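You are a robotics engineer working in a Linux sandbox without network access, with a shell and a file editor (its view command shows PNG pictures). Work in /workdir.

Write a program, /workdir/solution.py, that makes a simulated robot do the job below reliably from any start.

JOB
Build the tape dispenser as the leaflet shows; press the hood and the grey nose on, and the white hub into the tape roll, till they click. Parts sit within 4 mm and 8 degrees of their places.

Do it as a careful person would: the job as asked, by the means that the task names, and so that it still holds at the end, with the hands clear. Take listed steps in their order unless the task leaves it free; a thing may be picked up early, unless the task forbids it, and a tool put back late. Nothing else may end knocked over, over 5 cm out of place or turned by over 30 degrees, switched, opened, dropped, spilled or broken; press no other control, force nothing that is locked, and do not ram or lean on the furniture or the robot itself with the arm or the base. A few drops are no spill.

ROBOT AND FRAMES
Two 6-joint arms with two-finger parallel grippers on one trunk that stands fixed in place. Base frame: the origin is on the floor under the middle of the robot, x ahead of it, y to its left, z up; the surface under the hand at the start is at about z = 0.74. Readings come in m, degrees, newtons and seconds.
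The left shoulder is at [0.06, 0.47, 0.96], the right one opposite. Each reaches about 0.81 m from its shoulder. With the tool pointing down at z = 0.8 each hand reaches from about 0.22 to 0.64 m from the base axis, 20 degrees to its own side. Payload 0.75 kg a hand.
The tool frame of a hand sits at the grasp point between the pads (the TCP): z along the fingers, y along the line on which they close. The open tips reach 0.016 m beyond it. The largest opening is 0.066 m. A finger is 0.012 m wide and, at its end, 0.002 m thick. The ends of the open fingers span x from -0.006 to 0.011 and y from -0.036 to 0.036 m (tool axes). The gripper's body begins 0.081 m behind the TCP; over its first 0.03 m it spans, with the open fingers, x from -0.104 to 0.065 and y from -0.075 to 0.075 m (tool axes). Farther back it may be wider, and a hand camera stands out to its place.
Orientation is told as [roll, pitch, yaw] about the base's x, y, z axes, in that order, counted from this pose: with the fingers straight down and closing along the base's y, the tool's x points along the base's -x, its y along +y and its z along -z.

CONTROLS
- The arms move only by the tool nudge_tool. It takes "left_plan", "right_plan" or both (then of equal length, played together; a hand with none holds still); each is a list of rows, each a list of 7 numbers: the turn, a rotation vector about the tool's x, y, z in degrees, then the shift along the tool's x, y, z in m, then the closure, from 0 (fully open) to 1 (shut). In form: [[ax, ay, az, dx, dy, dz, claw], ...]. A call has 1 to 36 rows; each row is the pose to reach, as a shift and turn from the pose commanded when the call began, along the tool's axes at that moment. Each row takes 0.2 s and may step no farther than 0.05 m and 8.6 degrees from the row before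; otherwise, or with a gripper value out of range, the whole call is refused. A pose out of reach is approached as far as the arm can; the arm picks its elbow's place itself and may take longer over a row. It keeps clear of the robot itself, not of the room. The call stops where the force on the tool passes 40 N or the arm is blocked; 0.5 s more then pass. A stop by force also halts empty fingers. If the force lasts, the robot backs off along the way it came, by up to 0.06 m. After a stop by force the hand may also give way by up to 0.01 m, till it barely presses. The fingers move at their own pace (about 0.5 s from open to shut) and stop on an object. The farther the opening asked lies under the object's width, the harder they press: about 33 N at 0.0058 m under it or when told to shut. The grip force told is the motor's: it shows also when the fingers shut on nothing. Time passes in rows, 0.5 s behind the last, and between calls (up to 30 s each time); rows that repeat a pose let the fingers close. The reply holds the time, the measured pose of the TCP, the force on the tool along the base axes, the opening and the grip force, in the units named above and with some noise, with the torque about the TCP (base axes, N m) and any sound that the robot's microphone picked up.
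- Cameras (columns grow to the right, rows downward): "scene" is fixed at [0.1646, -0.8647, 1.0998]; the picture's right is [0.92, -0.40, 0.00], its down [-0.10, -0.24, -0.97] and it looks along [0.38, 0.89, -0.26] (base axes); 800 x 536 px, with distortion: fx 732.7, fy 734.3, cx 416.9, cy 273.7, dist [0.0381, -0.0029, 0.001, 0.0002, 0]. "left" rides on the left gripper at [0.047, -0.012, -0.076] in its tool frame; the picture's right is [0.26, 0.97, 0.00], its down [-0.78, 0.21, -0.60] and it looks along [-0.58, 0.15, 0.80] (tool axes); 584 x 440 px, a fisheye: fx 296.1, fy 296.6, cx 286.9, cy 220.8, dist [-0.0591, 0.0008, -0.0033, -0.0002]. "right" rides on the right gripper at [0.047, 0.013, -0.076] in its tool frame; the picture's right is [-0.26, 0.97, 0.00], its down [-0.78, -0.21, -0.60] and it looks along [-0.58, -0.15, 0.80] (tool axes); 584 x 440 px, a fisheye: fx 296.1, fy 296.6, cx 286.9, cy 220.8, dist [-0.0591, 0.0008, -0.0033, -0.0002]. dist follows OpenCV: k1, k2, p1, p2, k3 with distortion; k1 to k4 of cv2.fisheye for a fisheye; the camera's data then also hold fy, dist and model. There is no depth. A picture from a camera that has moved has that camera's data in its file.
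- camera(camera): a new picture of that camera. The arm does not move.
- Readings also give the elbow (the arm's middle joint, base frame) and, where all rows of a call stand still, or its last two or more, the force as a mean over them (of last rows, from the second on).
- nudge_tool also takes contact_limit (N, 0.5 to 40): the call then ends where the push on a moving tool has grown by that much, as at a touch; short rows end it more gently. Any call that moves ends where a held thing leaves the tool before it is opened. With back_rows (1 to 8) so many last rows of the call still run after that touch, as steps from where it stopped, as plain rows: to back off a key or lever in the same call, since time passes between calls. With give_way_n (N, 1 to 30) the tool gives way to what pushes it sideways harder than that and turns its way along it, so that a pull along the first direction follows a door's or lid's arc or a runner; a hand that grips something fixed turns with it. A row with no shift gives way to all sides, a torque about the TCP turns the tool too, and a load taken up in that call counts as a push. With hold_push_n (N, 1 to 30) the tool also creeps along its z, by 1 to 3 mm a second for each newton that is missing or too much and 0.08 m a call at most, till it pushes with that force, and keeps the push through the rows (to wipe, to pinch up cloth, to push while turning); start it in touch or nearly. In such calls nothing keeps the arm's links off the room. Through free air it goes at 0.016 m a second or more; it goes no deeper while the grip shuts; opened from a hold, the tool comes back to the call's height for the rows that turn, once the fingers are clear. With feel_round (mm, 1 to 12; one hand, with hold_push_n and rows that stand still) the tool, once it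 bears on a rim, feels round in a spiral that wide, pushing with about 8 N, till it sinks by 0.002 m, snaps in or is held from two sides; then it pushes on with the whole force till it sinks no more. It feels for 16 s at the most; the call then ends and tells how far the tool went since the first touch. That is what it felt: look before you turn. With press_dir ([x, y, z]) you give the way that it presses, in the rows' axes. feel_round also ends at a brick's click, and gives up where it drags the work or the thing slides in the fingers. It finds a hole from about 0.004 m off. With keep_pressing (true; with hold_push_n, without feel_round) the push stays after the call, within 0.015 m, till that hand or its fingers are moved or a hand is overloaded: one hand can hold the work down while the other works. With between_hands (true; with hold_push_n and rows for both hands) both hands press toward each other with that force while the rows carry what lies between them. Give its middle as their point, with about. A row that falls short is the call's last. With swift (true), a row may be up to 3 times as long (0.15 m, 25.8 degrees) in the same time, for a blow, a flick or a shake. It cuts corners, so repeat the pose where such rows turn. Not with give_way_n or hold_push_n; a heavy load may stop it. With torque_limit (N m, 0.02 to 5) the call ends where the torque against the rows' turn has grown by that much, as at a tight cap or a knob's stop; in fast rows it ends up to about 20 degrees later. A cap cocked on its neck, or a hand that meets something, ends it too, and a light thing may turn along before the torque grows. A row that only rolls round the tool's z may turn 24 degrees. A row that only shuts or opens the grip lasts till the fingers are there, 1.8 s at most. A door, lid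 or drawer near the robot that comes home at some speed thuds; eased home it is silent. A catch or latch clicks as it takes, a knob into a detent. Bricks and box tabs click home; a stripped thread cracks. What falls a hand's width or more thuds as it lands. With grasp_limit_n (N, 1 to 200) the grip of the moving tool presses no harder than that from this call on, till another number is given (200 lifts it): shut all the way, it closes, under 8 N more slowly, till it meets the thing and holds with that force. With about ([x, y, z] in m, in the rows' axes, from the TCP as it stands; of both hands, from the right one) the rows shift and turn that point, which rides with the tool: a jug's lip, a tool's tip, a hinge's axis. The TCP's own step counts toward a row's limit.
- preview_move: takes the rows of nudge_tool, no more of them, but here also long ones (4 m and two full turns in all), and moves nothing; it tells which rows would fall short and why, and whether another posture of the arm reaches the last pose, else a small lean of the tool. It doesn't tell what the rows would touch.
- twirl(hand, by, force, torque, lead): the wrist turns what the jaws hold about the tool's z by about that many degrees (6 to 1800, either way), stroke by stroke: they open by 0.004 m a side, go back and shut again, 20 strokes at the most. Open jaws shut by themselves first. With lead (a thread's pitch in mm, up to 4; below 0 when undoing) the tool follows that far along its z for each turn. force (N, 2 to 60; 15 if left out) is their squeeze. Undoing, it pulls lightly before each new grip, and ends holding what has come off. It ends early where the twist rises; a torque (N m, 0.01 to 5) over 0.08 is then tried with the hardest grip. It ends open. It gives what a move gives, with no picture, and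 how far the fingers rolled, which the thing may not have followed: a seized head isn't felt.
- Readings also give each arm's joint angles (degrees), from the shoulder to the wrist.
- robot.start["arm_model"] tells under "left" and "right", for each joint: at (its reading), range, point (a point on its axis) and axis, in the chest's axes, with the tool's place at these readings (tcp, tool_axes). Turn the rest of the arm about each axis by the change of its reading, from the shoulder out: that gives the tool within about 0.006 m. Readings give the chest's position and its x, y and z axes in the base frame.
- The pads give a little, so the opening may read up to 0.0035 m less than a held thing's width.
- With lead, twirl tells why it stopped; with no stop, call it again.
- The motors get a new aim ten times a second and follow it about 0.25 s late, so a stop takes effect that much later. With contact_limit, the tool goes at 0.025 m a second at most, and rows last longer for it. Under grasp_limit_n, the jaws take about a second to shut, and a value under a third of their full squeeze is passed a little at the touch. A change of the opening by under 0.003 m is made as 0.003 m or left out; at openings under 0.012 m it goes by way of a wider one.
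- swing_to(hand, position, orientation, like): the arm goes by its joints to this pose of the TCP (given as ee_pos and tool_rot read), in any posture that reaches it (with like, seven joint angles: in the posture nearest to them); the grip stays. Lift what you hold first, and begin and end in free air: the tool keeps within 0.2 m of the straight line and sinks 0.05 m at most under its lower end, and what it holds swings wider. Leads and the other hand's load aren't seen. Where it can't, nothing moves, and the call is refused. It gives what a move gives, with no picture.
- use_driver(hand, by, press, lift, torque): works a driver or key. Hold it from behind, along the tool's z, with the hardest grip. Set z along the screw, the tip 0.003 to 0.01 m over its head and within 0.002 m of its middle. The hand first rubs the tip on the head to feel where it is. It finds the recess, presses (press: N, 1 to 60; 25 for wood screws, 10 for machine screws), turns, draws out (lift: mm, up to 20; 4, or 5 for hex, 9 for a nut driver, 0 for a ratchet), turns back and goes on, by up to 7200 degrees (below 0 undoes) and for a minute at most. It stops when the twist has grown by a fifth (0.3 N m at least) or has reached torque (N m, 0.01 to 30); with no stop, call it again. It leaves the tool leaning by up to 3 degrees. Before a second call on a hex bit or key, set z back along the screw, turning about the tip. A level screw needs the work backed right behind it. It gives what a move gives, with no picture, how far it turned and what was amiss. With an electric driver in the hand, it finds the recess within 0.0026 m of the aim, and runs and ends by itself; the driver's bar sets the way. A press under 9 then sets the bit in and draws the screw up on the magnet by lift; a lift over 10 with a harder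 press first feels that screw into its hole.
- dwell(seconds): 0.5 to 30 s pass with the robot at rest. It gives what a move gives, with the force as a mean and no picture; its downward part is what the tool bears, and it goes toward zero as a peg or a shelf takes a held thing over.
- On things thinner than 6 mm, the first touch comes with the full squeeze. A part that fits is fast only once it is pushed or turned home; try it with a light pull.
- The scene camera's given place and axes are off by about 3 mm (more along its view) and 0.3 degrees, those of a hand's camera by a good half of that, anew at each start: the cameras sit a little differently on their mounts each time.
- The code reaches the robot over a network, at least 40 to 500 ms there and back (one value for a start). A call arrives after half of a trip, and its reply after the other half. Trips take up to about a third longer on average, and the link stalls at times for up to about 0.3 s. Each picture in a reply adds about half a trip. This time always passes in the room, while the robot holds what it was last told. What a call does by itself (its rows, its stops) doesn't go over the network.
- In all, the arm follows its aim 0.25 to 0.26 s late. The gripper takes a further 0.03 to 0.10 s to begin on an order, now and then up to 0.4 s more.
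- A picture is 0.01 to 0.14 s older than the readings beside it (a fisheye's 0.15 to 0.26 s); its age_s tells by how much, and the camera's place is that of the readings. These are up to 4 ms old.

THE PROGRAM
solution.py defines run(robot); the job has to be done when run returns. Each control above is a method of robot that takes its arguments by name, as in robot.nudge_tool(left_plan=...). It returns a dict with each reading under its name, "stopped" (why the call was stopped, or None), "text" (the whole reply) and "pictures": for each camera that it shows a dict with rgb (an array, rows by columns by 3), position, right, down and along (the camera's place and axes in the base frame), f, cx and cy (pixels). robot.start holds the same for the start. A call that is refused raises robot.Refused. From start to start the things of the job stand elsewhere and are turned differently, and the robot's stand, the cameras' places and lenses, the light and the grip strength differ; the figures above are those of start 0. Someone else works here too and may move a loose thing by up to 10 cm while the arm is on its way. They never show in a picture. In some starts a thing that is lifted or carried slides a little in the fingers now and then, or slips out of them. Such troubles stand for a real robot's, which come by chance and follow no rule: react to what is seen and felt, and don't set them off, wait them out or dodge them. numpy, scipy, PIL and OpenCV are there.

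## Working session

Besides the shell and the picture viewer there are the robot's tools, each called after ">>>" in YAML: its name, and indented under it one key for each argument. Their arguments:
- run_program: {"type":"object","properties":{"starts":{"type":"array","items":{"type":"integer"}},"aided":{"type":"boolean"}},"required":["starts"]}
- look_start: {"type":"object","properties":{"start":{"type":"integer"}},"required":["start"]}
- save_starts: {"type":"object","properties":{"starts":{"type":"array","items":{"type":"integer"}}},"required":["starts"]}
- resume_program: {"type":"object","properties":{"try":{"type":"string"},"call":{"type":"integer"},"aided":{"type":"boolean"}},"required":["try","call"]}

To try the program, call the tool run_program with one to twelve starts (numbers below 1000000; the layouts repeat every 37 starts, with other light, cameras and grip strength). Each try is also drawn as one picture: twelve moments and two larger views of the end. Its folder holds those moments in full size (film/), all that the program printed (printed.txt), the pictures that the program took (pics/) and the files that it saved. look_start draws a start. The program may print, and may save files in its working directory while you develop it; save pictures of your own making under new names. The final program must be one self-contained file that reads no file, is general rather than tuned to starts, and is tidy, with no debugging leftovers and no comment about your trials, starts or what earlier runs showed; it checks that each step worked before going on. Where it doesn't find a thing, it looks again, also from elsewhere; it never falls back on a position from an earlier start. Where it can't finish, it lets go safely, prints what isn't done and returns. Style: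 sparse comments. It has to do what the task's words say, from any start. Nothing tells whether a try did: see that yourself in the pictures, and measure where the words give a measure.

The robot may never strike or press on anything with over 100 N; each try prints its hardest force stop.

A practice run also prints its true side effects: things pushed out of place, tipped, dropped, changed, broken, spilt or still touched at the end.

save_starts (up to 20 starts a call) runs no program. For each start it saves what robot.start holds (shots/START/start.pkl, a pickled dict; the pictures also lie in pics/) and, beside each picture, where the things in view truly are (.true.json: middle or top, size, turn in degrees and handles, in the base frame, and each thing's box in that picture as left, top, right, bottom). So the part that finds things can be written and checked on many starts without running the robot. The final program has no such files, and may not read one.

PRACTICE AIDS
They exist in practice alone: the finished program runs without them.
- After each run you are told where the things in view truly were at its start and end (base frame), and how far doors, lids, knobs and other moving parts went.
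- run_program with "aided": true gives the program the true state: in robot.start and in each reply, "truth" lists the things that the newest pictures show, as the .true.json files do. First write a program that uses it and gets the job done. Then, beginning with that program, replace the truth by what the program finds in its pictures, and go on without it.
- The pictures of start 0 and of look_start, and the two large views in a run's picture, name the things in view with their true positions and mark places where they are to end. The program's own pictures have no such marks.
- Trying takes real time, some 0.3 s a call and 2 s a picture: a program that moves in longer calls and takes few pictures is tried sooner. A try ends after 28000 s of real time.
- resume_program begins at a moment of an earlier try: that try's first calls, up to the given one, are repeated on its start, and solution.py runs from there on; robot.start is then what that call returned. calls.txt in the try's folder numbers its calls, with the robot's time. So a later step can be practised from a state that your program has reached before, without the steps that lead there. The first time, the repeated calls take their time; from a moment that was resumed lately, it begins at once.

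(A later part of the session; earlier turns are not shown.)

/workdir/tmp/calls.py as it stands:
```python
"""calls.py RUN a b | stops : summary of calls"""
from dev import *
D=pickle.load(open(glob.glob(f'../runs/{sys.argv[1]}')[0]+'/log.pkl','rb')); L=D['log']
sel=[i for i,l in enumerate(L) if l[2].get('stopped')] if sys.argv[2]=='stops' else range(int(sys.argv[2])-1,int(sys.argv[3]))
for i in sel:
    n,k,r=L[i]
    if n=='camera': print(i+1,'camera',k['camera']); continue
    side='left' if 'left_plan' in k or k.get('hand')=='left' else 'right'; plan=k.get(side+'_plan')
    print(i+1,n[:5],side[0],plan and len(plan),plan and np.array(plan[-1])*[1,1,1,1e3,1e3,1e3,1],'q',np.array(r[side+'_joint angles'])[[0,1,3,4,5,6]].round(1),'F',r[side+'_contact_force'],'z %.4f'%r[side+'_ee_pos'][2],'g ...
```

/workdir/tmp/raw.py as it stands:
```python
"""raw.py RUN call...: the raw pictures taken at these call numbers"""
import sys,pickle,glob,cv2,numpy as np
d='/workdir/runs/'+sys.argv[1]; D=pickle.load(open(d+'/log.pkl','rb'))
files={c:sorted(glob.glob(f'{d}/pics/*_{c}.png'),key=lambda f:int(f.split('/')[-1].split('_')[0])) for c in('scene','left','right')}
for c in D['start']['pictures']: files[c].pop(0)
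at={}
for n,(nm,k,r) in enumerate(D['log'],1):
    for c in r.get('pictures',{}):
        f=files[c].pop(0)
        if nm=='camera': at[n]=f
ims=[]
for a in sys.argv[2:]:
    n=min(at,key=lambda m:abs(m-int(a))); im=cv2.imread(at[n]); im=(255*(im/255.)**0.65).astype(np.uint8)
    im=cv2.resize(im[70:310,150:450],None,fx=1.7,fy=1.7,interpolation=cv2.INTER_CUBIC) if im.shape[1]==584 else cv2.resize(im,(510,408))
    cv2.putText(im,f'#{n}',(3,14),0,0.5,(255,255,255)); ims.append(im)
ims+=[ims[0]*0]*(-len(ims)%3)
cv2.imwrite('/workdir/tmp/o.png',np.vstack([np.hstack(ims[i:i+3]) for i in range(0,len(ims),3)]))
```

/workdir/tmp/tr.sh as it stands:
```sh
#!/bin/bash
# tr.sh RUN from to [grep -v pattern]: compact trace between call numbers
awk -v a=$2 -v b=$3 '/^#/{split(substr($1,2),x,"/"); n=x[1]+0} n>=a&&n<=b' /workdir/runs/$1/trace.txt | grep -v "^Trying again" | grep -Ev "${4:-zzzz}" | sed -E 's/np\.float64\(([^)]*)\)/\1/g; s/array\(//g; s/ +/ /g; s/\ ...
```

>>> run_program:
  starts: [245,246,247,248,249,250,251,252,253,254,255,256]

```text
start 245: the program ran to its end; ended at 902 s after 417 calls; force stops 0; side effects: none; picture: runs/027_start245/film.png
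truly, at the start (base frame, m): side plate middle [0.536, 0.3, 0.792], turned -90.0 degrees; iron weight middle [0.632, 0.182, 0.767], turned 42.0 degrees; side plate middle [0.584, 0.3, 0.792], turned -90.0 degrees; iron weight middle [0.649, -0.043, 0.767], turned 172.0 degrees; guide roller middle [0.43, 0.015, 0.76], turned -90.0 degrees; tape hub middle [0.435, 0.15, 0.778], turned -90.0 degrees; weight hood middle [0.349, -0.126, 0.767], turned 137.0 degrees; grey tape nose middle [0.438, -0.038, 0.757], turned 60.0 degrees; new tape roll middle [0.435, 0.29, 0.779], turned -90.0 degrees; dispenser work board middle [0.51, 0.08, 0.758], turned -90.0 degrees; dispenser base middle [0.55, 0.08, 0.76], turned -90.0 degrees
truly, at the end (base frame, m): side plate middle [0.531, 0.123, 0.796], turned -89.0 degrees; side plate middle [0.57, 0.123, 0.796], turned -90.0 degrees; guide roller middle [0.551, 0.044, 0.805], turned -90.0 degrees; tape hub middle [0.552, 0.123, 0.824], turned -89.0 degrees; weight hood middle [0.551, 0.027, 0.792], turned -89.0 degrees; grey tape nose middle [0.552, 0.009, 0.81], turned 90.0 degrees; new tape roll middle [0.552, 0.123, 0.824], turned -89.0 degrees
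The tape dispenser is built.

start 246: the program ran to its end; ended at 1277 s after 383 calls; force stops 0; side effects: none; picture: runs/027_start246/film.png
truly, at the start (base frame, m): side plate middle [0.536, 0.2, 0.792], turned -90.0 degrees; iron weight middle [0.644, -0.107, 0.767], turned 149.0 degrees; side plate middle [0.584, 0.2, 0.792], turned -90.0 degrees; iron weight middle [0.64, 0.065, 0.767], turned 146.0 degrees; guide roller middle [0.43, -0.085, 0.76], turned -90.0 degrees; tape hub middle [0.435, 0.05, 0.778], turned -90.0 degrees; weight hood middle [0.393, -0.306, 0.77], turned 83.0 degrees; grey tape nose middle [0.489, -0.129, 0.757], turned -102.0 degrees; new tape roll middle [0.435, 0.19, 0.779], turned -90.0 degrees; dispenser work board middle [0.51, -0.02, 0.758], turned -90.0 degrees; dispenser base middle [0.55, -0.02, 0.76], turned -90.0 degrees
truly, at the end (base frame, m): side plate middle [0.534, 0.168, 0.766], turned -81.0 degrees; side plate middle [0.569, 0.024, 0.796], turned -90.0 degrees; guide roller middle [0.55, -0.057, 0.805], turned -90.0 degrees; tape hub middle [0.436, 0.05, 0.778], turned -90.0 degrees; weight hood middle [0.551, -0.073, 0.792], turned -90.0 degrees; grey tape nose middle [0.551, -0.091, 0.81], turned -89.0 degrees; new tape roll middle [0.436, 0.19, 0.779], turned -90.0 degrees
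uild()
    ~~~~~~~~~^^
  File "solution.py", line 2343, in build
    self.install(parts, seats)
    ~~~~~~~~~~~~^^^^^^^^^^^^^^
  File "solution.py", line 2316, in install
    raise Failure(f"the {waiting[0].name} could not be fitted")
<run_path>.Failure: the side plate could not be fitted
Stopping, as the side plate could not be fitted.
Not done: fitting the side plate, fitting the hub, fitting the hub with the roll.

start 247: the program ran to its end; ended at 900 s after 391 calls; force stops 0; side effects: none; picture: runs/027_start247/film.png
truly, at the start (base frame, m): side plate middle [0.486, 0.2, 0.792], turned -90.0 degrees; iron weight middle [0.615, -0.229, 0.763], turned 91.0 degrees; side plate middle [0.534, 0.2, 0.792], turned -90.0 degrees; iron weight middle [0.53, -0.27, 0.769], turned -90.0 degrees; guide roller middle [0.38, -0.086, 0.76], turned -90.0 degrees; tape hub middle [0.385, 0.05, 0.778], turned -90.0 degrees; weight hood middle [0.457, -0.334, 0.77], turned 164.0 degrees; grey tape nose middle [0.365, -0.352, 0.753], turned -96.0 degrees; new tape roll middle [0.385, 0.19, 0.779], turned -90.0 degrees; dispenser work board middle [0.46, -0.02, 0.758], turned -90.0 degrees; dispenser base middle [0.5, -0.02, 0.76], turned -90.0 degrees
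truly, at the end (base frame, m): side plate middle [0.48, 0.021, 0.796], turned -90.0 degrees; side plate middle [0.518, 0.021, 0.796], turned -90.0 degrees; guide roller middle [0.501, -0.059, 0.805], turned -90.0 degrees; tape hub middle [0.499, 0.022, 0.824], turned 90.0 degrees; weight hood middle [0.499, -0.075, 0.792], turned -90.0 degrees; grey tape nose middle [0.499, -0.093, 0.81], turned -90.0 degrees; new tape roll middle [0.499, 0.022, 0.824], turned 90.0 degrees; bright steel tab middle [0.625, -0.481, 0.764], turned -90.0 degrees; black plastic sleeve middle [0.625, -0.517, 0.761], turned -90.0 degrees; rusty reject tab middle [0.625, -0.553, 0.764], turned -90.0 degrees
Trying again, as the left arm was stopped on its way.
The hub with the roll has fallen.
The tape dispenser is built.

start 248: the program ran to its end; ended at 801 s after 434 calls; force stops 5, the hardest at 40 N; side effects: none; picture: runs/027_start248/film.png
truly, at the start (base frame, m): side plate middle [0.536, 0.2, 0.792], turned -90.0 degrees; iron weight middle [0.645, 0.068, 0.767], turned 98.0 degrees; side plate middle [0.584, 0.2, 0.792], turned -90.0 degrees; iron weight middle [0.671, -0.137, 0.762], turned -99.0 degrees; guide roller middle [0.43, -0.085, 0.76], turned -90.0 degrees; tape hub middle [0.435, 0.05, 0.778], turned -90.0 degrees; weight hood middle [0.517, -0.216, 0.77], turned -72.0 degrees; grey tape nose middle [0.341, 0.157, 0.748], turned -174.0 degrees; new tape roll middle [0.435, 0.19, 0.779], turned -90.0 degrees; dispenser work board middle [0.51, -0.02, 0.758], turned -90.0 degrees; dispenser base middle [0.55, -0.02, 0.76], turned -90.0 degrees
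truly, at the end (base frame, m): side plate middle [0.53, 0.022, 0.796], turned -89.0 degrees; side plate middle [0.568, 0.023, 0.796], turned -89.0 degrees; guide roller middle [0.548, -0.058, 0.805], turned -90.0 degrees; tape hub middle [0.548, 0.022, 0.824], turned 90.0 degrees; weight hood middle [0.55, -0.074, 0.792], turned -90.0 degrees; grey tape nose middle [0.55, -0.092, 0.81], turned -89.0 degrees; new tape roll middle [0.548, 0.022, 0.824], turned 90.0 degrees
Trying again, as the left arm was stopped on its way.
Trying again, as the left arm was stopped on its way.
Trying again, as the left arm was stopped on its way.
The tape dispenser is built.

start 249: the program ran to its end; ended at 831 s after 370 calls; force stops 0; side effects: none; picture: runs/027_start249/film.png
truly, at the start (base frame, m): side plate middle [0.486, 0.25, 0.792], turned -90.0 degrees; iron weight middle [0.525, -0.276, 0.767], turned 110.0 degrees; side plate middle [0.534, 0.25, 0.792], turned -90.0 degrees; iron weight middle [0.581, -0.101, 0.767], turned 32.0 degrees; guide roller middle [0.38, -0.035, 0.76], turned -90.0 degrees; tape hub middle [0.385, 0.1, 0.778], turned -90.0 degrees; weight hood middle [0.349, -0.276, 0.77], turned -157.0 degrees; grey tape nose middle [0.287, 0.045, 0.748], turned 37.0 degrees; new tape roll middle [0.385, 0.24, 0.779], turned -90.0 degrees; dispenser work board middle [0.46, 0.03, 0.758], turned -90.0 degrees; dispenser base middle [0.5, 0.03, 0.76], turned -90.0 degrees
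truly, at the end (base frame, m): side plate middle [0.482, 0.073, 0.796], turned -90.0 degrees; side plate middle [0.52, 0.073, 0.796], turned -90.0 degrees; guide roller middle [0.502, -0.007, 0.805], turned -90.0 degrees; tape hub middle [0.5, 0.073, 0.824], turned 91.0 degrees; weight hood middle [0.501, -0.023, 0.792], turned -90.0 degrees; grey tape nose middle [0.501, -0.041, 0.81], turned -90.0 degrees; new tape roll middle [0.5, 0.073, 0.824], turned 91.0 degrees; bright steel tab middle [0.625, -0.431, 0.764], turned -90.0 degrees; black plastic sleeve middle [0.625, -0.467, 0.761], turned -90.0 degrees
Trying again, as the nose is not where it was.
The tape dispenser is built.

start 250: the program ran to its end; ended at 1108 s after 549 calls; force stops 0; side effects: none; picture: runs/027_start250/film.png
truly, at the start (base frame, m): side plate middle [0.436, 0.15, 0.792], turned -90.0 degrees; iron weight middle [0.585, 0.036, 0.752], turned 17.0 degrees; side plate middle [0.484, 0.15, 0.792], turned -90.0 degrees; iron weight middle [0.521, -0.091, 0.767], turned 68.0 degrees; guide roller middle [0.33, -0.136, 0.76], turned -90.0 degrees; tape hub middle [0.335, 0.0, 0.778], turned -90.0 degrees; weight hood middle [0.316, -0.328, 0.77], turned 178.0 degrees; grey tape nose middle [0.299, -0.27, 0.757], turned -118.0 degrees; new tape roll middle [0.335, 0.14, 0.779], turned -90.0 degrees; dispenser work board middle [0.41, -0.07, 0.758], turned -90.0 degrees; dispenser base middle [0.45, -0.07, 0.76], turned -90.0 degrees
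truly, at the end (base frame, m): side plate middle [0.432, -0.029, 0.796], turned -90.0 degrees; side plate middle [0.47, -0.028, 0.796], turned -90.0 degrees; tape hub middle [0.45, -0.028, 0.824], turned 90.0 degrees; weight hood middle [0.451, -0.125, 0.792], turned -90.0 degrees; grey tape nose middle [0.451, -0.143, 0.81], turned -91.0 degrees; new tape roll middle [0.45, -0.028, 0.824], turned 90.0 degrees; bright steel tab middle [0.575, -0.531, 0.764], turned -90.0 degrees; black plastic sleeve middle [0.575, -0.567, 0.761], turned -90.0 degrees; black plastic sleeve middle [0.625, -0.549, 0.761], turned -90.0 degrees
Trying again, as the left arm was stopped on its way.
The weight has fallen.
Trying again, as the nose does not go in.
Trying again, as the nose does not go in.
The tape dispenser is built.

start 251: the program ran to its end; ended at 654 s after 360 calls; force stops 0; side effects: none; picture: runs/027_start251/film.png
truly, at the start (base frame, m): side plate middle [0.536, 0.25, 0.792], turned -90.0 degrees; iron weight middle [0.634, -0.083, 0.767], turned 158.0 degrees; side plate middle [0.584, 0.25, 0.792], turned -90.0 degrees; iron weight middle [0.683, -0.151, 0.752], turned 29.0 degrees; guide roller middle [0.43, -0.035, 0.76], turned -90.0 degrees; tape hub middle [0.435, 0.1, 0.778], turned -90.0 degrees; weight hood middle [0.374, -0.234, 0.77], turned -66.0 degrees; grey tape nose middle [0.57, -0.354, 0.748], turned 115.0 degrees; new tape roll middle [0.435, 0.24, 0.779], turned -90.0 degrees; dispenser work board middle [0.51, 0.03, 0.758], turned -90.0 degrees; dispenser base middle [0.55, 0.03, 0.76], turned -90.0 degrees
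truly, at the end (base frame, m): side plate middle [0.532, 0.07, 0.796], turned -90.0 degrees; side plate middle [0.57, 0.07, 0.796], turned -90.0 degrees; guide roller middle [0.55, -0.009, 0.805], turned -90.0 degrees; tape hub middle [0.55, 0.071, 0.824], turned -90.0 degrees; weight hood middle [0.551, -0.026, 0.792], turned -89.0 degrees; grey tape nose middle [0.551, -0.044, 0.81], turned -88.0 degrees; new tape roll middle [0.55, 0.071, 0.824], turned -90.0 degrees
The tape dispenser is built.

start 252: the program ran to its end; ended at 801 s after 397 calls; force stops 0; side effects: none; picture: runs/027_start252/film.png
truly, at the start (base frame, m): side plate middle [0.436, 0.2, 0.792], turned -90.0 degrees; iron weight middle [0.544, 0.113, 0.767], turned -24.0 degrees; side plate middle [0.484, 0.2, 0.792], turned -90.0 degrees; iron weight middle [0.481, -0.354, 0.764], turned -157.0 degrees; guide roller middle [0.33, -0.085, 0.76], turned -90.0 degrees; tape hub middle [0.335, 0.05, 0.778], turned -90.0 degrees; weight hood middle [0.375, -0.3, 0.77], turned 165.0 degrees; grey tape nose middle [0.39, -0.052, 0.757], turned 78.0 degrees; new tape roll middle [0.335, 0.19, 0.779], turned -90.0 degrees; dispenser base middle [0.45, -0.02, 0.76], turned -90.0 degrees; dispenser work board middle [0.41, -0.02, 0.758], turned -90.0 degrees; tape dispenser leaflet middle [0.684, 0.015, 0.873], turned -89.0 degrees
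truly, at the end (base frame, m): side plate middle [0.432, 0.024, 0.796], turned -90.0 degrees; side plate middle [0.469, 0.024, 0.796], turned -90.0 degrees; guide roller middle [0.452, -0.056, 0.805], turned -90.0 degrees; tape hub middle [0.451, 0.024, 0.824], turned 90.0 degrees; weight hood middle [0.451, -0.073, 0.792], turned -90.0 degrees; grey tape nose middle [0.451, -0.091, 0.81], turned -90.0 degrees; new tape roll middle [0.451, 0.024, 0.824], turned 90.0 degrees; bright steel tab middle [0.575, -0.481, 0.764], turned -90.0 degrees; black plastic sleeve middle [0.575, -0.517, 0.761], turned -90.0 degrees; rusty reject tab middle [0.575, -0.553, 0.764], turned -90.0 degrees; black plastic sleeve middle [0.625, -0.499, 0.761], turned -90.0 degrees; bright steel tab middle [0.625, -0.535, 0.764], turned -90.0 degrees
Trying again, as the right arm was stopped on its way.
The weight has fallen.
The tape dispenser is built.

start 253: the program ran to its end; ended at 711 s after 349 calls; force stops 0; side effects: none; picture: runs/027_start253/film.png
truly, at the start (base frame, m): side plate middle [0.436, 0.25, 0.792], turned -90.0 degrees; iron weight middle [0.537, -0.025, 0.767], turned 80.0 degrees; side plate middle [0.484, 0.25, 0.792], turned -90.0 degrees; iron weight middle [0.588, -0.169, 0.752], turned 13.0 degrees; guide roller middle [0.33, -0.035, 0.76], turned -90.0 degrees; tape hub middle [0.335, 0.1, 0.778], turned -90.0 degrees; weight hood middle [0.41, -0.218, 0.77], turned 77.0 degrees; grey tape nose middle [0.412, -0.146, 0.757], turned -27.0 degrees; new tape roll middle [0.335, 0.24, 0.779], turned -90.0 degrees; dispenser base middle [0.45, 0.03, 0.76], turned -90.0 degrees; dispenser work board middle [0.41, 0.03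, 0.758], turned -90.0 degrees; tape dispenser leaflet middle [0.733, 0.098, 0.873], turned -107.0 degrees
truly, at the end (base frame, m): side plate middle [0.431, 0.072, 0.796], turned -90.0 degrees; side plate middle [0.469, 0.072, 0.796], turned -90.0 degrees; guide roller middle [0.449, -0.007, 0.805], turned -91.0 degrees; tape hub middle [0.451, 0.072, 0.824], turned 90.0 degrees; weight hood middle [0.449, -0.023, 0.792], turned -90.0 degrees; grey tape nose middle [0.449, -0.041, 0.81], turned -90.0 degrees; new tape roll middle [0.451, 0.072, 0.824], turned 90.0 degrees; rusty reject tab middle [0.575, -0.503, 0.764], turned -90.0 degrees; black plastic sleeve middle [0.575, -0.467, 0.761], turned -90.0 degrees; bright steel tab middle [0.575, -0.431, 0.764], turned -90.0 degrees; bright steel tab middle [0.575, -0.539, 0.764], turned -90.0 degrees; bright steel tab middle [0.625, -0.485, 0.764], turned -90.0 degrees; black plastic sleeve middle [0.625, -0.449, 0.761], turned -90.0 degrees; black plastic sleeve middle [0.625, -0.521, 0.761], turned -90.0 degrees
The tape dispenser is built.

start 254: the program ran to its end; ended at 643 s after 305 calls; force stops 0; side effects: none; picture: runs/027_start254/film.png
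truly, at the start (base frame, m): side plate middle [0.486, 0.3, 0.792], turned -90.0 degrees; iron weight middle [0.633, -0.089, 0.752], turned 10.0 degrees; side plate middle [0.534, 0.3, 0.792], turned -90.0 degrees; iron weight middle [0.595, 0.042, 0.767], turned -57.0 degrees; guide roller middle [0.38, 0.014, 0.76], turned -90.0 degrees; tape hub middle [0.385, 0.15, 0.778], turned -90.0 degrees; weight hood middle [0.307, -0.097, 0.768], turned 13.0 degrees; grey tape nose middle [0.389, -0.181, 0.757], turned -86.0 degrees; new tape roll middle [0.385, 0.29, 0.779], turned -90.0 degrees; dispenser work board middle [0.46, 0.08, 0.758], turned -90.0 degrees; dispenser base middle [0.5, 0.08, 0.76], turned -90.0 degrees; tape dispenser leaflet middle [0.771, 0.063, 0.873], turned -81.0 degrees
truly, at the end (base frame, m): side plate middle [0.482, 0.123, 0.796], turned -90.0 degrees; side plate middle [0.52, 0.123, 0.796], turned -90.0 degrees; guide roller middle [0.499, 0.043, 0.805], turned -90.0 degrees; tape hub middle [0.499, 0.123, 0.824], turned 90.0 degrees; weight hood middle [0.501, 0.027, 0.792], turned -89.0 degrees; grey tape nose middle [0.501, 0.009, 0.81], turned -89.0 degrees; new tape roll middle [0.499, 0.123, 0.824], turned 90.0 degrees
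The tape dispenser is built.

start 255: the program ran to its end; ended at 592 s after 322 calls; force stops 0; side effects: none; picture: runs/027_start255/film.png
truly, at the start (base frame, m): side plate middle [0.486, 0.2, 0.792], turned -90.0 degrees; iron weight middle [0.548, -0.332, 0.767], turned -41.0 degrees; side plate middle [0.534, 0.2, 0.792], turned -90.0 degrees; iron weight middle [0.618, -0.31, 0.758], turned 18.0 degrees; guide roller middle [0.38, -0.085, 0.76], turned -90.0 degrees; tape hub middle [0.385, 0.05, 0.778], turned -90.0 degrees; weight hood middle [0.461, -0.314, 0.77], turned 144.0 degrees; grey tape nose middle [0.331, -0.253, 0.757], turned 176.0 degrees; new tape roll middle [0.385, 0.19, 0.779], turned -90.0 degrees; dispenser work board middle [0.46, -0.02, 0.758], turned -90.0 degrees; dispenser base middle [0.5, -0.02, 0.76], turned -90.0 degrees
truly, at the end (base frame, m): side plate middle [0.481, 0.021, 0.796], turned -89.0 degrees; side plate middle [0.519, 0.022, 0.796], turned -89.0 degrees; guide roller middle [0.499, -0.059, 0.805], turned -89.0 degrees; tape hub middle [0.501, 0.022, 0.824], turned 91.0 degrees; weight hood middle [0.5, -0.074, 0.792], turned -90.0 degrees; grey tape nose middle [0.5, -0.092, 0.81], turned -89.0 degrees; new tape roll middle [0.501, 0.022, 0.824], turned 91.0 degrees; bright steel tab middle [0.625, -0.481, 0.764], turned -90.0 degrees; black plastic sleeve middle [0.625, -0.517, 0.761], turned -90.0 degrees; rusty reject tab middle [0.625, -0.553, 0.764], turned -90.0 degrees
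The tape dispenser is built.

start 256: the program ran to its end; ended at 654 s after 319 calls; force stops 0; side effects: none; picture: runs/027_start256/film.png
truly, at the start (base frame, m): side plate middle [0.486, 0.15, 0.792], turned -90.0 degrees; iron weight middle [0.621, -0.151, 0.762], turned -77.0 degrees; side plate middle [0.534, 0.15, 0.792], turned -90.0 degrees; iron weight middle [0.549, -0.375, 0.767], turned -110.0 degrees; guide roller middle [0.38, -0.135, 0.76], turned -90.0 degrees; tape hub middle [0.385, 0.0, 0.778], turned -90.0 degrees; weight hood middle [0.446, -0.242, 0.77], turned 33.0 degrees; grey tape nose middle [0.286, -0.247, 0.748], turned -36.0 degrees; new tape roll middle [0.385, 0.14, 0.779], turned -90.0 degrees; dispenser work board middle [0.46, -0.07, 0.758], turned -90.0 degrees; dispenser base middle [0.5, -0.07, 0.76], turned -90.0 degrees
truly, at the end (base frame, m): side plate middle [0.481, -0.027, 0.796], turned -90.0 degrees; side plate middle [0.519, -0.027, 0.796], turned -90.0 degrees; guide roller middle [0.499, -0.108, 0.805], turned -90.0 degrees; tape hub middle [0.501, -0.027, 0.824], turned 90.0 degrees; weight hood middle [0.5, -0.124, 0.792], turned -90.0 degrees; grey tape nose middle [0.5, -0.142, 0.81], turned -90.0 degrees; new tape roll middle [0.501, -0.027, 0.824], turned 90.0 degrees; bright steel tab middle [0.625, -0.531, 0.764], turned -90.0 degrees; black plastic sleeve middle [0.625, -0.567, 0.761], turned -90.0 degrees
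The tape dispenser is built.
```

```bash
cd /workdir && cp -r src versions/v10 && grep -n "TROUBLE\|fallen" runs/027_start246/trace.txt | cut -c1-120 | awk 'NR<=12' ; grep -c TROUBLE runs/027_start246/trace.txt; grep -n "side plate route" runs/027_start246/trace.txt | cut -c1-160 | head
```

```text
153:#288/p83 TROUBLE the left arm was stopped on its way
154:The side plate has fallen.
162:#306/p90 TROUBLE the fingers missed the side plate
168:#320/p94 TROUBLE the fingers missed the side plate
171:#326/p96 TROUBLE the side plate is out of reach
174:#332/p98 TROUBLE the side plate is out of reach
177:#337/p100 TROUBLE the side plate is out of reach
180:#342/p102 TROUBLE the side plate is out of reach
183:#347/p104 TROUBLE the side plate is out of reach
186:#352/p106 TROUBLE the side plate is out of reach
189:#357/p108 TROUBLE the side plate is out of reach
192:#362/p110 TROUBLE the side plate is out of reach
15
125:#243/p69 side plate route 4.2 0 [('left', 6, False, 'seat', 50)]
131:#258/p74 side plate route 3.4 1 [('left', 6, False, 'seat', 50)]
146:#274/p79 side plate route 1.5 0 [('left', 6, False, 'seat', 50)]
151:#287/p83 side plate route 1.0 1 [('left', 6, False, 'seat', 50)]
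158:#300/p88 side plate route 18.9 0 [('left', 52, False, 'air', 57), ('right', 6, False, 'air', 45), ('left', 6, False, 'seat', 40)]
164:#312/p92 side plate route 19.5 1 [('left', 52, False, 'air', 23), ('right', 6, False, 'air', 49), ('left', 6, False, 'seat', 50)]
```

View /workdir/runs/027_start246/film.png

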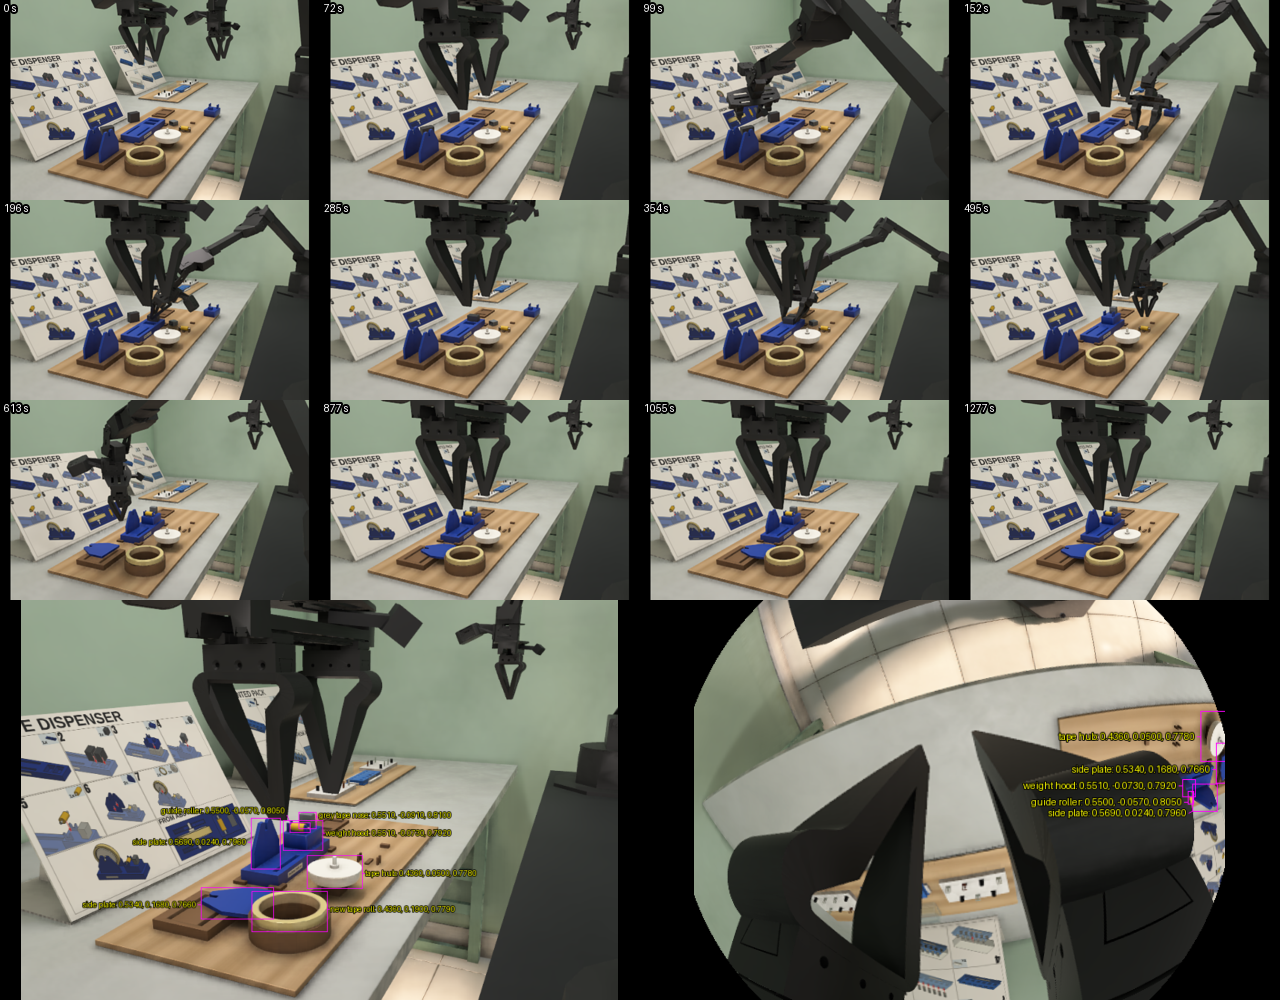

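```bash
cd /workdir && tmp/tr.sh 027_start246 274 328; cd tmp; python3 calls.py 027_start246 284 322 | cut -c1-190
```

```text
#274 confirm 0.63 173 [-0.15 0.29 -0.2 -1. 0.14 -0.12] loc 0.63
#274 seated [ 0.37 -0.07 -0.2 -1. 0.14 -0.59] False
#274 side plate route 1.5 0 [('left', 6, False, 'seat', 50)]
#280 confirm 0.63 186 [-0.03 -0.15 -0.32 -0.09 0.08 -0.1 ] loc 0.73
#283 at grasp [-0.34 0.49 -0.41 0.06 0.12 -0.29]
#285 grip 0.57 195 [-0.38 0.06 -1.16 0.22 -0.38 0.24] loc 0.75 gap 0.0053
#287 grip 0.64 149 SLID [-9.51 -0.41 6.03 0.28 0.94 0.58] loc 0.73 gap 0.0053
#287 side plate route 1.0 1 [('left', 6, False, 'seat', 50)]
#288 TROUBLE the left arm was stopped on its way
The side plate has fallen.
#295 inspect side plate 2 (0.36, 0.09, 0.25, 435, [ -3.46, -16.48, -39.67, -133.75, 4.08, 116.09]))
#296 side plate candidates [(1.18, 0.77, [ 35., 199., 17.]))]
#300 inspect side plate 2 (1.15, 0.45, 0.77, 501, [-0.09, -0.01, 0.01, -0.11, 0. , 0.06]))
#300 side plate route 18.9 0 [('left', 52, False, 'air', 57), ('right', 6, False, 'air', 45), ('left', 6, False, 'seat', 40)]
#302 confirm 0.92 189 [ 0.16 -0.07 -0.28 0.3 -0.09 0.12] loc 0.82
#305 at grasp [ 0.95 0.05 -0.7 0.01 0.19 -0.2 ]
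#306 TROUBLE the fingers missed the side plate
#312 inspect side plate 2 (1.05, 0.63, 0.75, 534, [-32.47, -5.91, 0.29, -0.2 , -0.44, 10.68]))
#312 side plate route 19.5 1 [('left', 52, False, 'air', 23), ('right', 6, False, 'air', 49), ('left', 6, False, 'seat', 50)]
#316 confirm 0.8 271 [-0.36 -0.02 0.02 -0.07 -0.59 -0. ] loc 0.69
#319 at grasp [-1.41 -0.64 -0.76 -0.09 0.1 -0.25]
#320 TROUBLE the fingers missed the side plate
#326 inspect side plate 2 (1.1, 0.67, 0.79, 466, [-18.68, -5.6 , -0.12, 0.08, 0.54, -0.5 ]))
#326 TROUBLE the side plate is out of reach
284 nudge l 3 [0. 0. 0. 0. 0. 0. 1.] q [12.9 45.  85.2 62.9 55.6 60.1] F [-8.4, 3.0, 4.8] z 0.8059 gap 0.0053  
285 camera left
286 nudge l 4 [  0.83   0.85   1.11  42.14  -2.15 -34.5    1.  ] q [12.9 41.  85.6 61.2 57.6 63.6] F [15.8, -3.8, -9.0] z 0.8395 gap 0.0053  
287 camera left
288 nudge l 6 [  5.61   1.83   6.54  63.13 -15.01 -49.98   1.  ] q [13.  33.7 85.7 60.9 57.8 64. ] F [-2.5, -0.2, -1.4] z 0.9057 gap 0.0  stopped in row 5 (left hand): the held thing left th
289 nudge l 3 [0. 0. 0. 0. 0. 0. 1.] q [13.  33.7 85.7 60.9 57.8 64. ] F [-3.0, 0.5, -0.4] z 0.9058 gap 0.0  
290 swing l None None q [13.  33.7 85.7 60.7 57.8 64.3] F [1.0, 0.7, -2.0] z 0.9056 gap 0.0  
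291 nudge l 18 [-17.9  -37.75  55.61  21.98  28.58  24.59   0.  ] q [31.7 31.6 78.2  3.9 56.2 61.5] F [0.0, 0.1, -8.2] z 0.8893 gap 0.066  
292 camera left
293 nudge l 32 [  1.77   1.59 145.68 -61.18  39.25  24.04   0.  ] q [ 23.4  33.2  76.9   7.5  55.8 -94.4] F [-14.7, 6.0, -0.7] z 0.8831 gap 0.066  
294 nudge l 7 [-0.25 -0.12 27.08 12.86  0.93 -0.01  0.  ] q [  21.8   33.6   76.5    8.4   55.7 -123.6] F [-4.1, 1.6, 2.6] z 0.8816 gap 0.066  
295 camera left
296 camera scene
297 nudge l 14 [ 16.23  31.25  52.5  -48.36  62.69  43.1    0.  ] q [  41.4   42.9   71.8  -42.    51.7 -126.2] F [-12.4, 9.3, 4.8] z 0.8563 gap 0.066  
298 camera left
299 nudge l 22 [   4.32  -35.97 -117.15  -27.73  -59.32    2.16    0.  ] q [ 26.3  37.4  78.6   2.2  50.2 -49.9] F [17.2, -9.5, -4.5] z 0.8369 gap 0.066  
300 camera left
301 nudge l 15 [-11.87  -0.44 -68.57 -52.43  32.56  46.84   0.  ] q [ 31.6  51.   55.9 -12.5  55.7  32.7] F [-19.1, 12.7, 1.2] z 0.8283 gap 0.066  
302 camera left
303 nudge l 7 [-0.   -0.27 -0.04  2.82  3.38 30.21  0.  ] q [ 31.2  54.6  54.6 -12.6  53.4  33.2] F [-18.3, 10.4, 4.3] z 0.7990 gap 0.066  
304 nudge l 4 [-0.   -0.13 -0.19  3.31 -1.41 15.59  0.  ] q [ 31.1  56.7  53.7 -12.8  52.3  33.2] F [-18.6, 10.7, 4.4] z 0.7829 gap 0.066  
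305 camera left
306 nudge l 3 [0. 0. 0. 0. 0. 0. 1.] q [ 31.1  56.9  53.5 -13.   52.2  33.2] F [-16.3, 8.9, 4.5] z 0.7824 gap 0.0  
307 nudge l 3 [0.   0.   0.   0.   0.   0.   0.88] q [ 31.1  56.9  53.5 -13.2  52.1  33.2] F [-7.9, 4.6, 4.0] z 0.7826 gap 0.0081  
308 nudge l 5 [  0.93  -1.32   0.2  -15.69  -3.09 -56.01   0.88] q [ 31.5  52.6  55.3 -13.   54.6  32.9] F [22.5, -12.7, -6.4] z 0.8157 gap 0.0081  
309 nudge l 11 [  1.82   3.73 -58.61  44.3  -38.97 -43.78   0.  ] q [ 36.5  43.4  67.3 -10.2  52.9  94.7] F [19.3, -13.2, -4.0] z 0.8416 gap 0.066  
310 camera left
311 nudge l 16 [-14.48  33.89 -95.19 -98.1   17.89  37.28   0.  ] q [ 14.   45.   71.2  43.9  50.2 133.5] F [3.3, -1.2, 4.1] z 0.8415 gap 0.066  
312 camera left
313 nudge l 32 [-14.23 -17.11 143.11 -15.35  33.62  27.71   0.  ] q [22.1 47.7 64.1 21.6 56.9 12.9] F [-18.6, 8.4, 1.9] z 0.8216 gap 0.066  
314 nudge l 33 [-13.04  21.14 141.82   7.2  -15.12   5.29   0.  ] q [  30.4   50.5   56.1   -2.3   64.  -109.6] F [-20.0, 12.3, 0.8] z 0.8220 gap 0.066  
315 nudge l 8 [ 2.97  3.81 32.78 -1.1   3.9  -3.72  0.  ] q [  32.4   51.5   53.8   -7.7   66.  -138.3] F [-19.7, 13.3, -0.1] z 0.8252 gap 0.066  
316 camera left
317 nudge l 7 [ 0.61  0.68  0.25 -3.34 -5.61 31.62  0.  ] q [  32.3   53.6   55.5   -9.3   61.9 -137.8] F [-1.4, 0.6, 5.0] z 0.7968 gap 0.066  
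318 nudge l 4 [-0.84  0.15 -0.9  -0.67  4.35 12.95  0.  ] q [  32.3   55.2   55.5   -9.1   60.3 -137.2] F [-16.4, 10.9, 4.5] z 0.7813 gap 0.066  
319 camera left
320 nudge l 3 [0. 0. 0. 0. 0. 0. 1.] q [  32.3   55.3   55.2   -8.9   60.1 -137.2] F [-13.6, 7.8, 2.7] z 0.7810 gap 0.0  
321 nudge l 3 [0.   0.   0.   0.   0.   0.   0.88] q [  32.3   55.4   55.2   -8.8   60.1 -137.2] F [-12.8, 7.6, 3.6] z 0.7809 gap 0.0081  
322 nudge l 5 [ -1.32   1.25   0.     9.41   4.71 -57.12   0.88] q [  32.5   51.8   55.4   -8.3   63.5 -137.6] F [17.7, -10.9, -6.3] z 0.8148 gap 0.0081  
```

```bash
cd /workdir && python3 tmp/raw.py 027_start246 287 295 298 303 305 310 316 319 325 && cat tmp/state.py tmp/p_drop.py
```

```text
"""state(run, n): the bench as the run's own program knew it at call n, rebuilt with the current source"""
from rp import *
import dev
def state(run,n):
    f=f'/workdir/tmp/cache_{run}_{n}.pkl'
    if not os.path.exists(f):
        G,L=replay(run,stop=n); b=G['bench']; allp=[b.base,*b.weights,b.hood,b.nose,b.roller,*b.plates,b.hub,b.roll,b.wheel]
        S=dict(parts=[dict(pose=p.pose,grip=p.grip,sure=p.sure,clicked=p.clicked,built=p in b.built,there=p in b.parts,grasp=p.grasp and dict(p.grasp.__dict__)) for p in allp],
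               arms=[{**{k:v for k,v in a.__dict__.items() if k not in('robot','chain','lens','held')},'held':a.held and allp.index(a.held)} for a in b.arms],
               furn=[T for _,T in b.furniture])
        pickle.dump(S,open(f,'wb'))
    S=pickle.load(open(f,'rb')); R=Replay(run); job=Job(R); b=job.bench
    allp=[b.base,*b.weights,b.hood,b.nose,b.roller,*b.plates,b.hub,b.roll,b.wheel]
    for p,s in zip(allp,S['parts']):
        p.pose,p.grip,p.sure,p.clicked=s['pose'],s['grip'],s['sure'],s['clicked']
        if s['grasp']: p.grasp=Grasp.__new__(Grasp); p.grasp.__dict__.update({'turn':None,'least':s['grasp']['width'],**s['grasp']})
    b.parts=[p for p,s in zip(allp,S['parts']) if s['there']]; b.built=[p for p,s in zip(allp,S['parts']) if s['built']]
    b.arms=[Arm(R,a['side'],HERE) for a in S['arms']]
    for a,s in zip(b.arms,S['arms']): a.__dict__.update(s); a.held=allp[s['held']] if s['held'] else None
    b.furniture=list(zip([PLATFORM,NEIGHBOURS,LEAFLET_STAND],S['furn']))
    return job
def goals_of(job,part):
    seats=next(s for ps,s in job.steps if part in ps)
    return [shifted(g,Z*s.drop) for s in seats for g in s.goals(part)]
# practice harness: opens the fingers during some carries, to test the recovery
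PLAN={}
_send=Arm.send
def send(self,aims,gap=None,**o):
    p=self.held
    if p and gap is None and not o and PLAN.get(p.name) is not None and len(aims)>3:
        PLAN[p.name]-=len(aims)
        if PLAN[p.name]<0:
            k=max(1,len(aims)+PLAN[p.name]); PLAN[p.name]=None
            if not _send(self,aims[:k]): return False
            trace('INJECTED',p.name,(apply(self.tool@p.grip,p.kind.middle)*1e3).round())
            _send(self,[aims[k-1]]*3,self.gap+0.014)
            return False
    return _send(self,aims,gap,**o)
Arm.send=send
_install=Job.install
def install(self,parts,seats):
    if parts[0].name in SKIP or seats[0].host.name in SKIP: SKIP.append(parts[0].name); return
    try: _install(self,parts,seats)
    except Failure as f:
        print('STEP FAILED',f); SKIP.append(parts[0].name); SKIP.extend(['hub with the roll']*(parts[0].name=='hub')); self.hands.stand_down()
SKIP=[]
Job.install=install
_plain=plain_run
def plain_run(robot):
    rng=np.random.default_rng(int(abs(sum(robot.start['left_ee_pos'])+robot.start['right_contact_force'][0])*1e4))
    for name,p in (('weight',0.7),('hood',0.8),('nose',0.7),('roller',0.4),('side plate',0.3),('hub',0.4),('hub with the roll',0.3)):
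        if rng.random()<p: PLAN[name]=int(rng.uniform(3,26))
    trace('PLAN',PLAN); _plain(robot)
```

View /workdir/tmp/o.png

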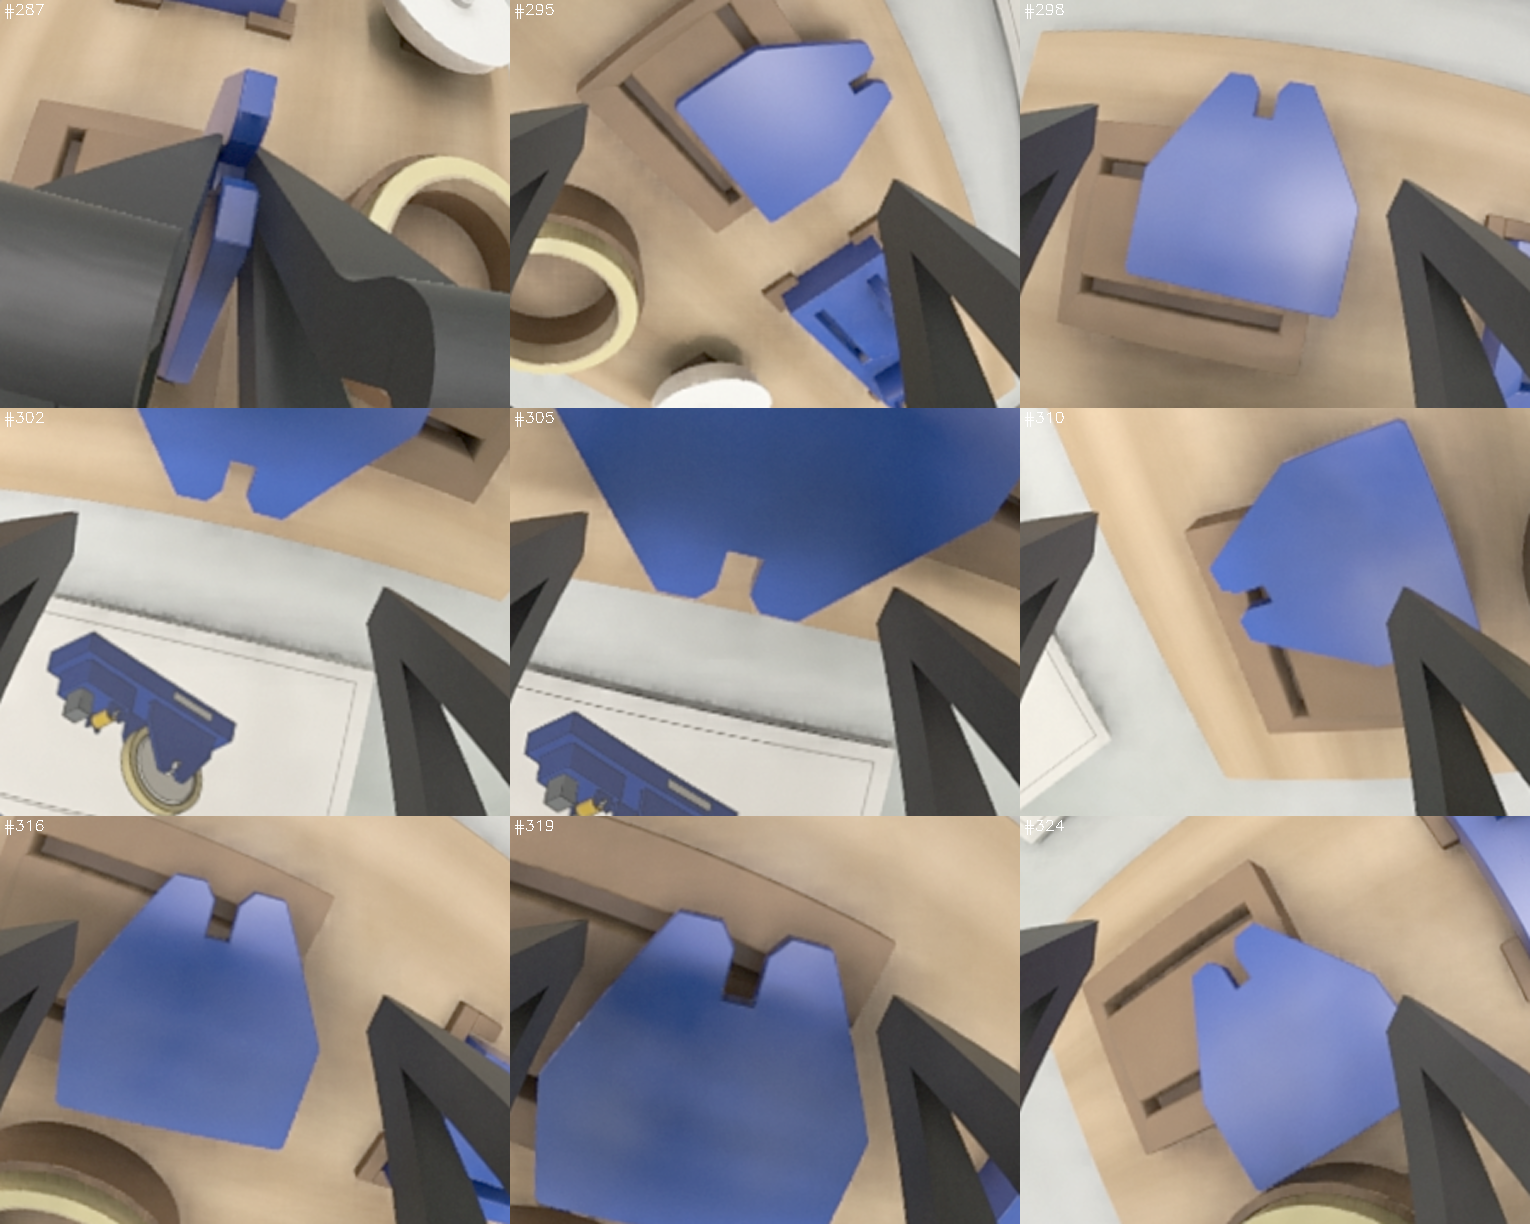

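```bash
cd /workdir && ls runs | sed 's/_.*//' | uniq -c | tr '\n' ' '; echo; for r in 018 019 020 025 026 027; do echo -n "$r: "; grep -h "has fallen" runs/${r}_*/trace.txt | sort | uniq -c | tr '\n' ';'; echo; done; echo; grep -l "side plate route.*, 52," runs/*/trace.txt | while read f; do echo == $f; grep -A7 "side plate route.*\[('[a-z]*', 52," $f | grep -E "route|TROUBLE|grip|fallen" | cut -c1-130 | head -8; done
```

```text
      1 003       1 004       4 005       2 006       1 007       1 008       1 009       1 010       2 011       1 012       3 013       4 014       8 015       1 016       1 017      12 018      12 019      12 020      10 021       1 022       1 023       1 024      12 025      12 026      12 027 
018:       1 The nose has fallen.;
019:       2 The weight has fallen.;
020:       1 The hub with the roll has fallen.;      4 The weight has fallen.;
025:       1 The hub with the roll has fallen.;
026: 
027:       1 The hub with the roll has fallen.;      1 The side plate has fallen.;      2 The weight has fallen.;

== runs/027_start246/trace.txt
#300/p88 side plate route 18.9 0 [('left', 52, False, 'air', 57), ('right', 6, False, 'air', 45), ('left', 6, False, 'seat', 40)]
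#306/p90 TROUBLE the fingers missed the side plate
#312/p92 side plate route 19.5 1 [('left', 52, False, 'air', 23), ('right', 6, False, 'air', 49), ('left', 6, False, 'seat', 50)]
#320/p94 TROUBLE the fingers missed the side plate
#326/p96 TROUBLE the side plate is out of reach
```

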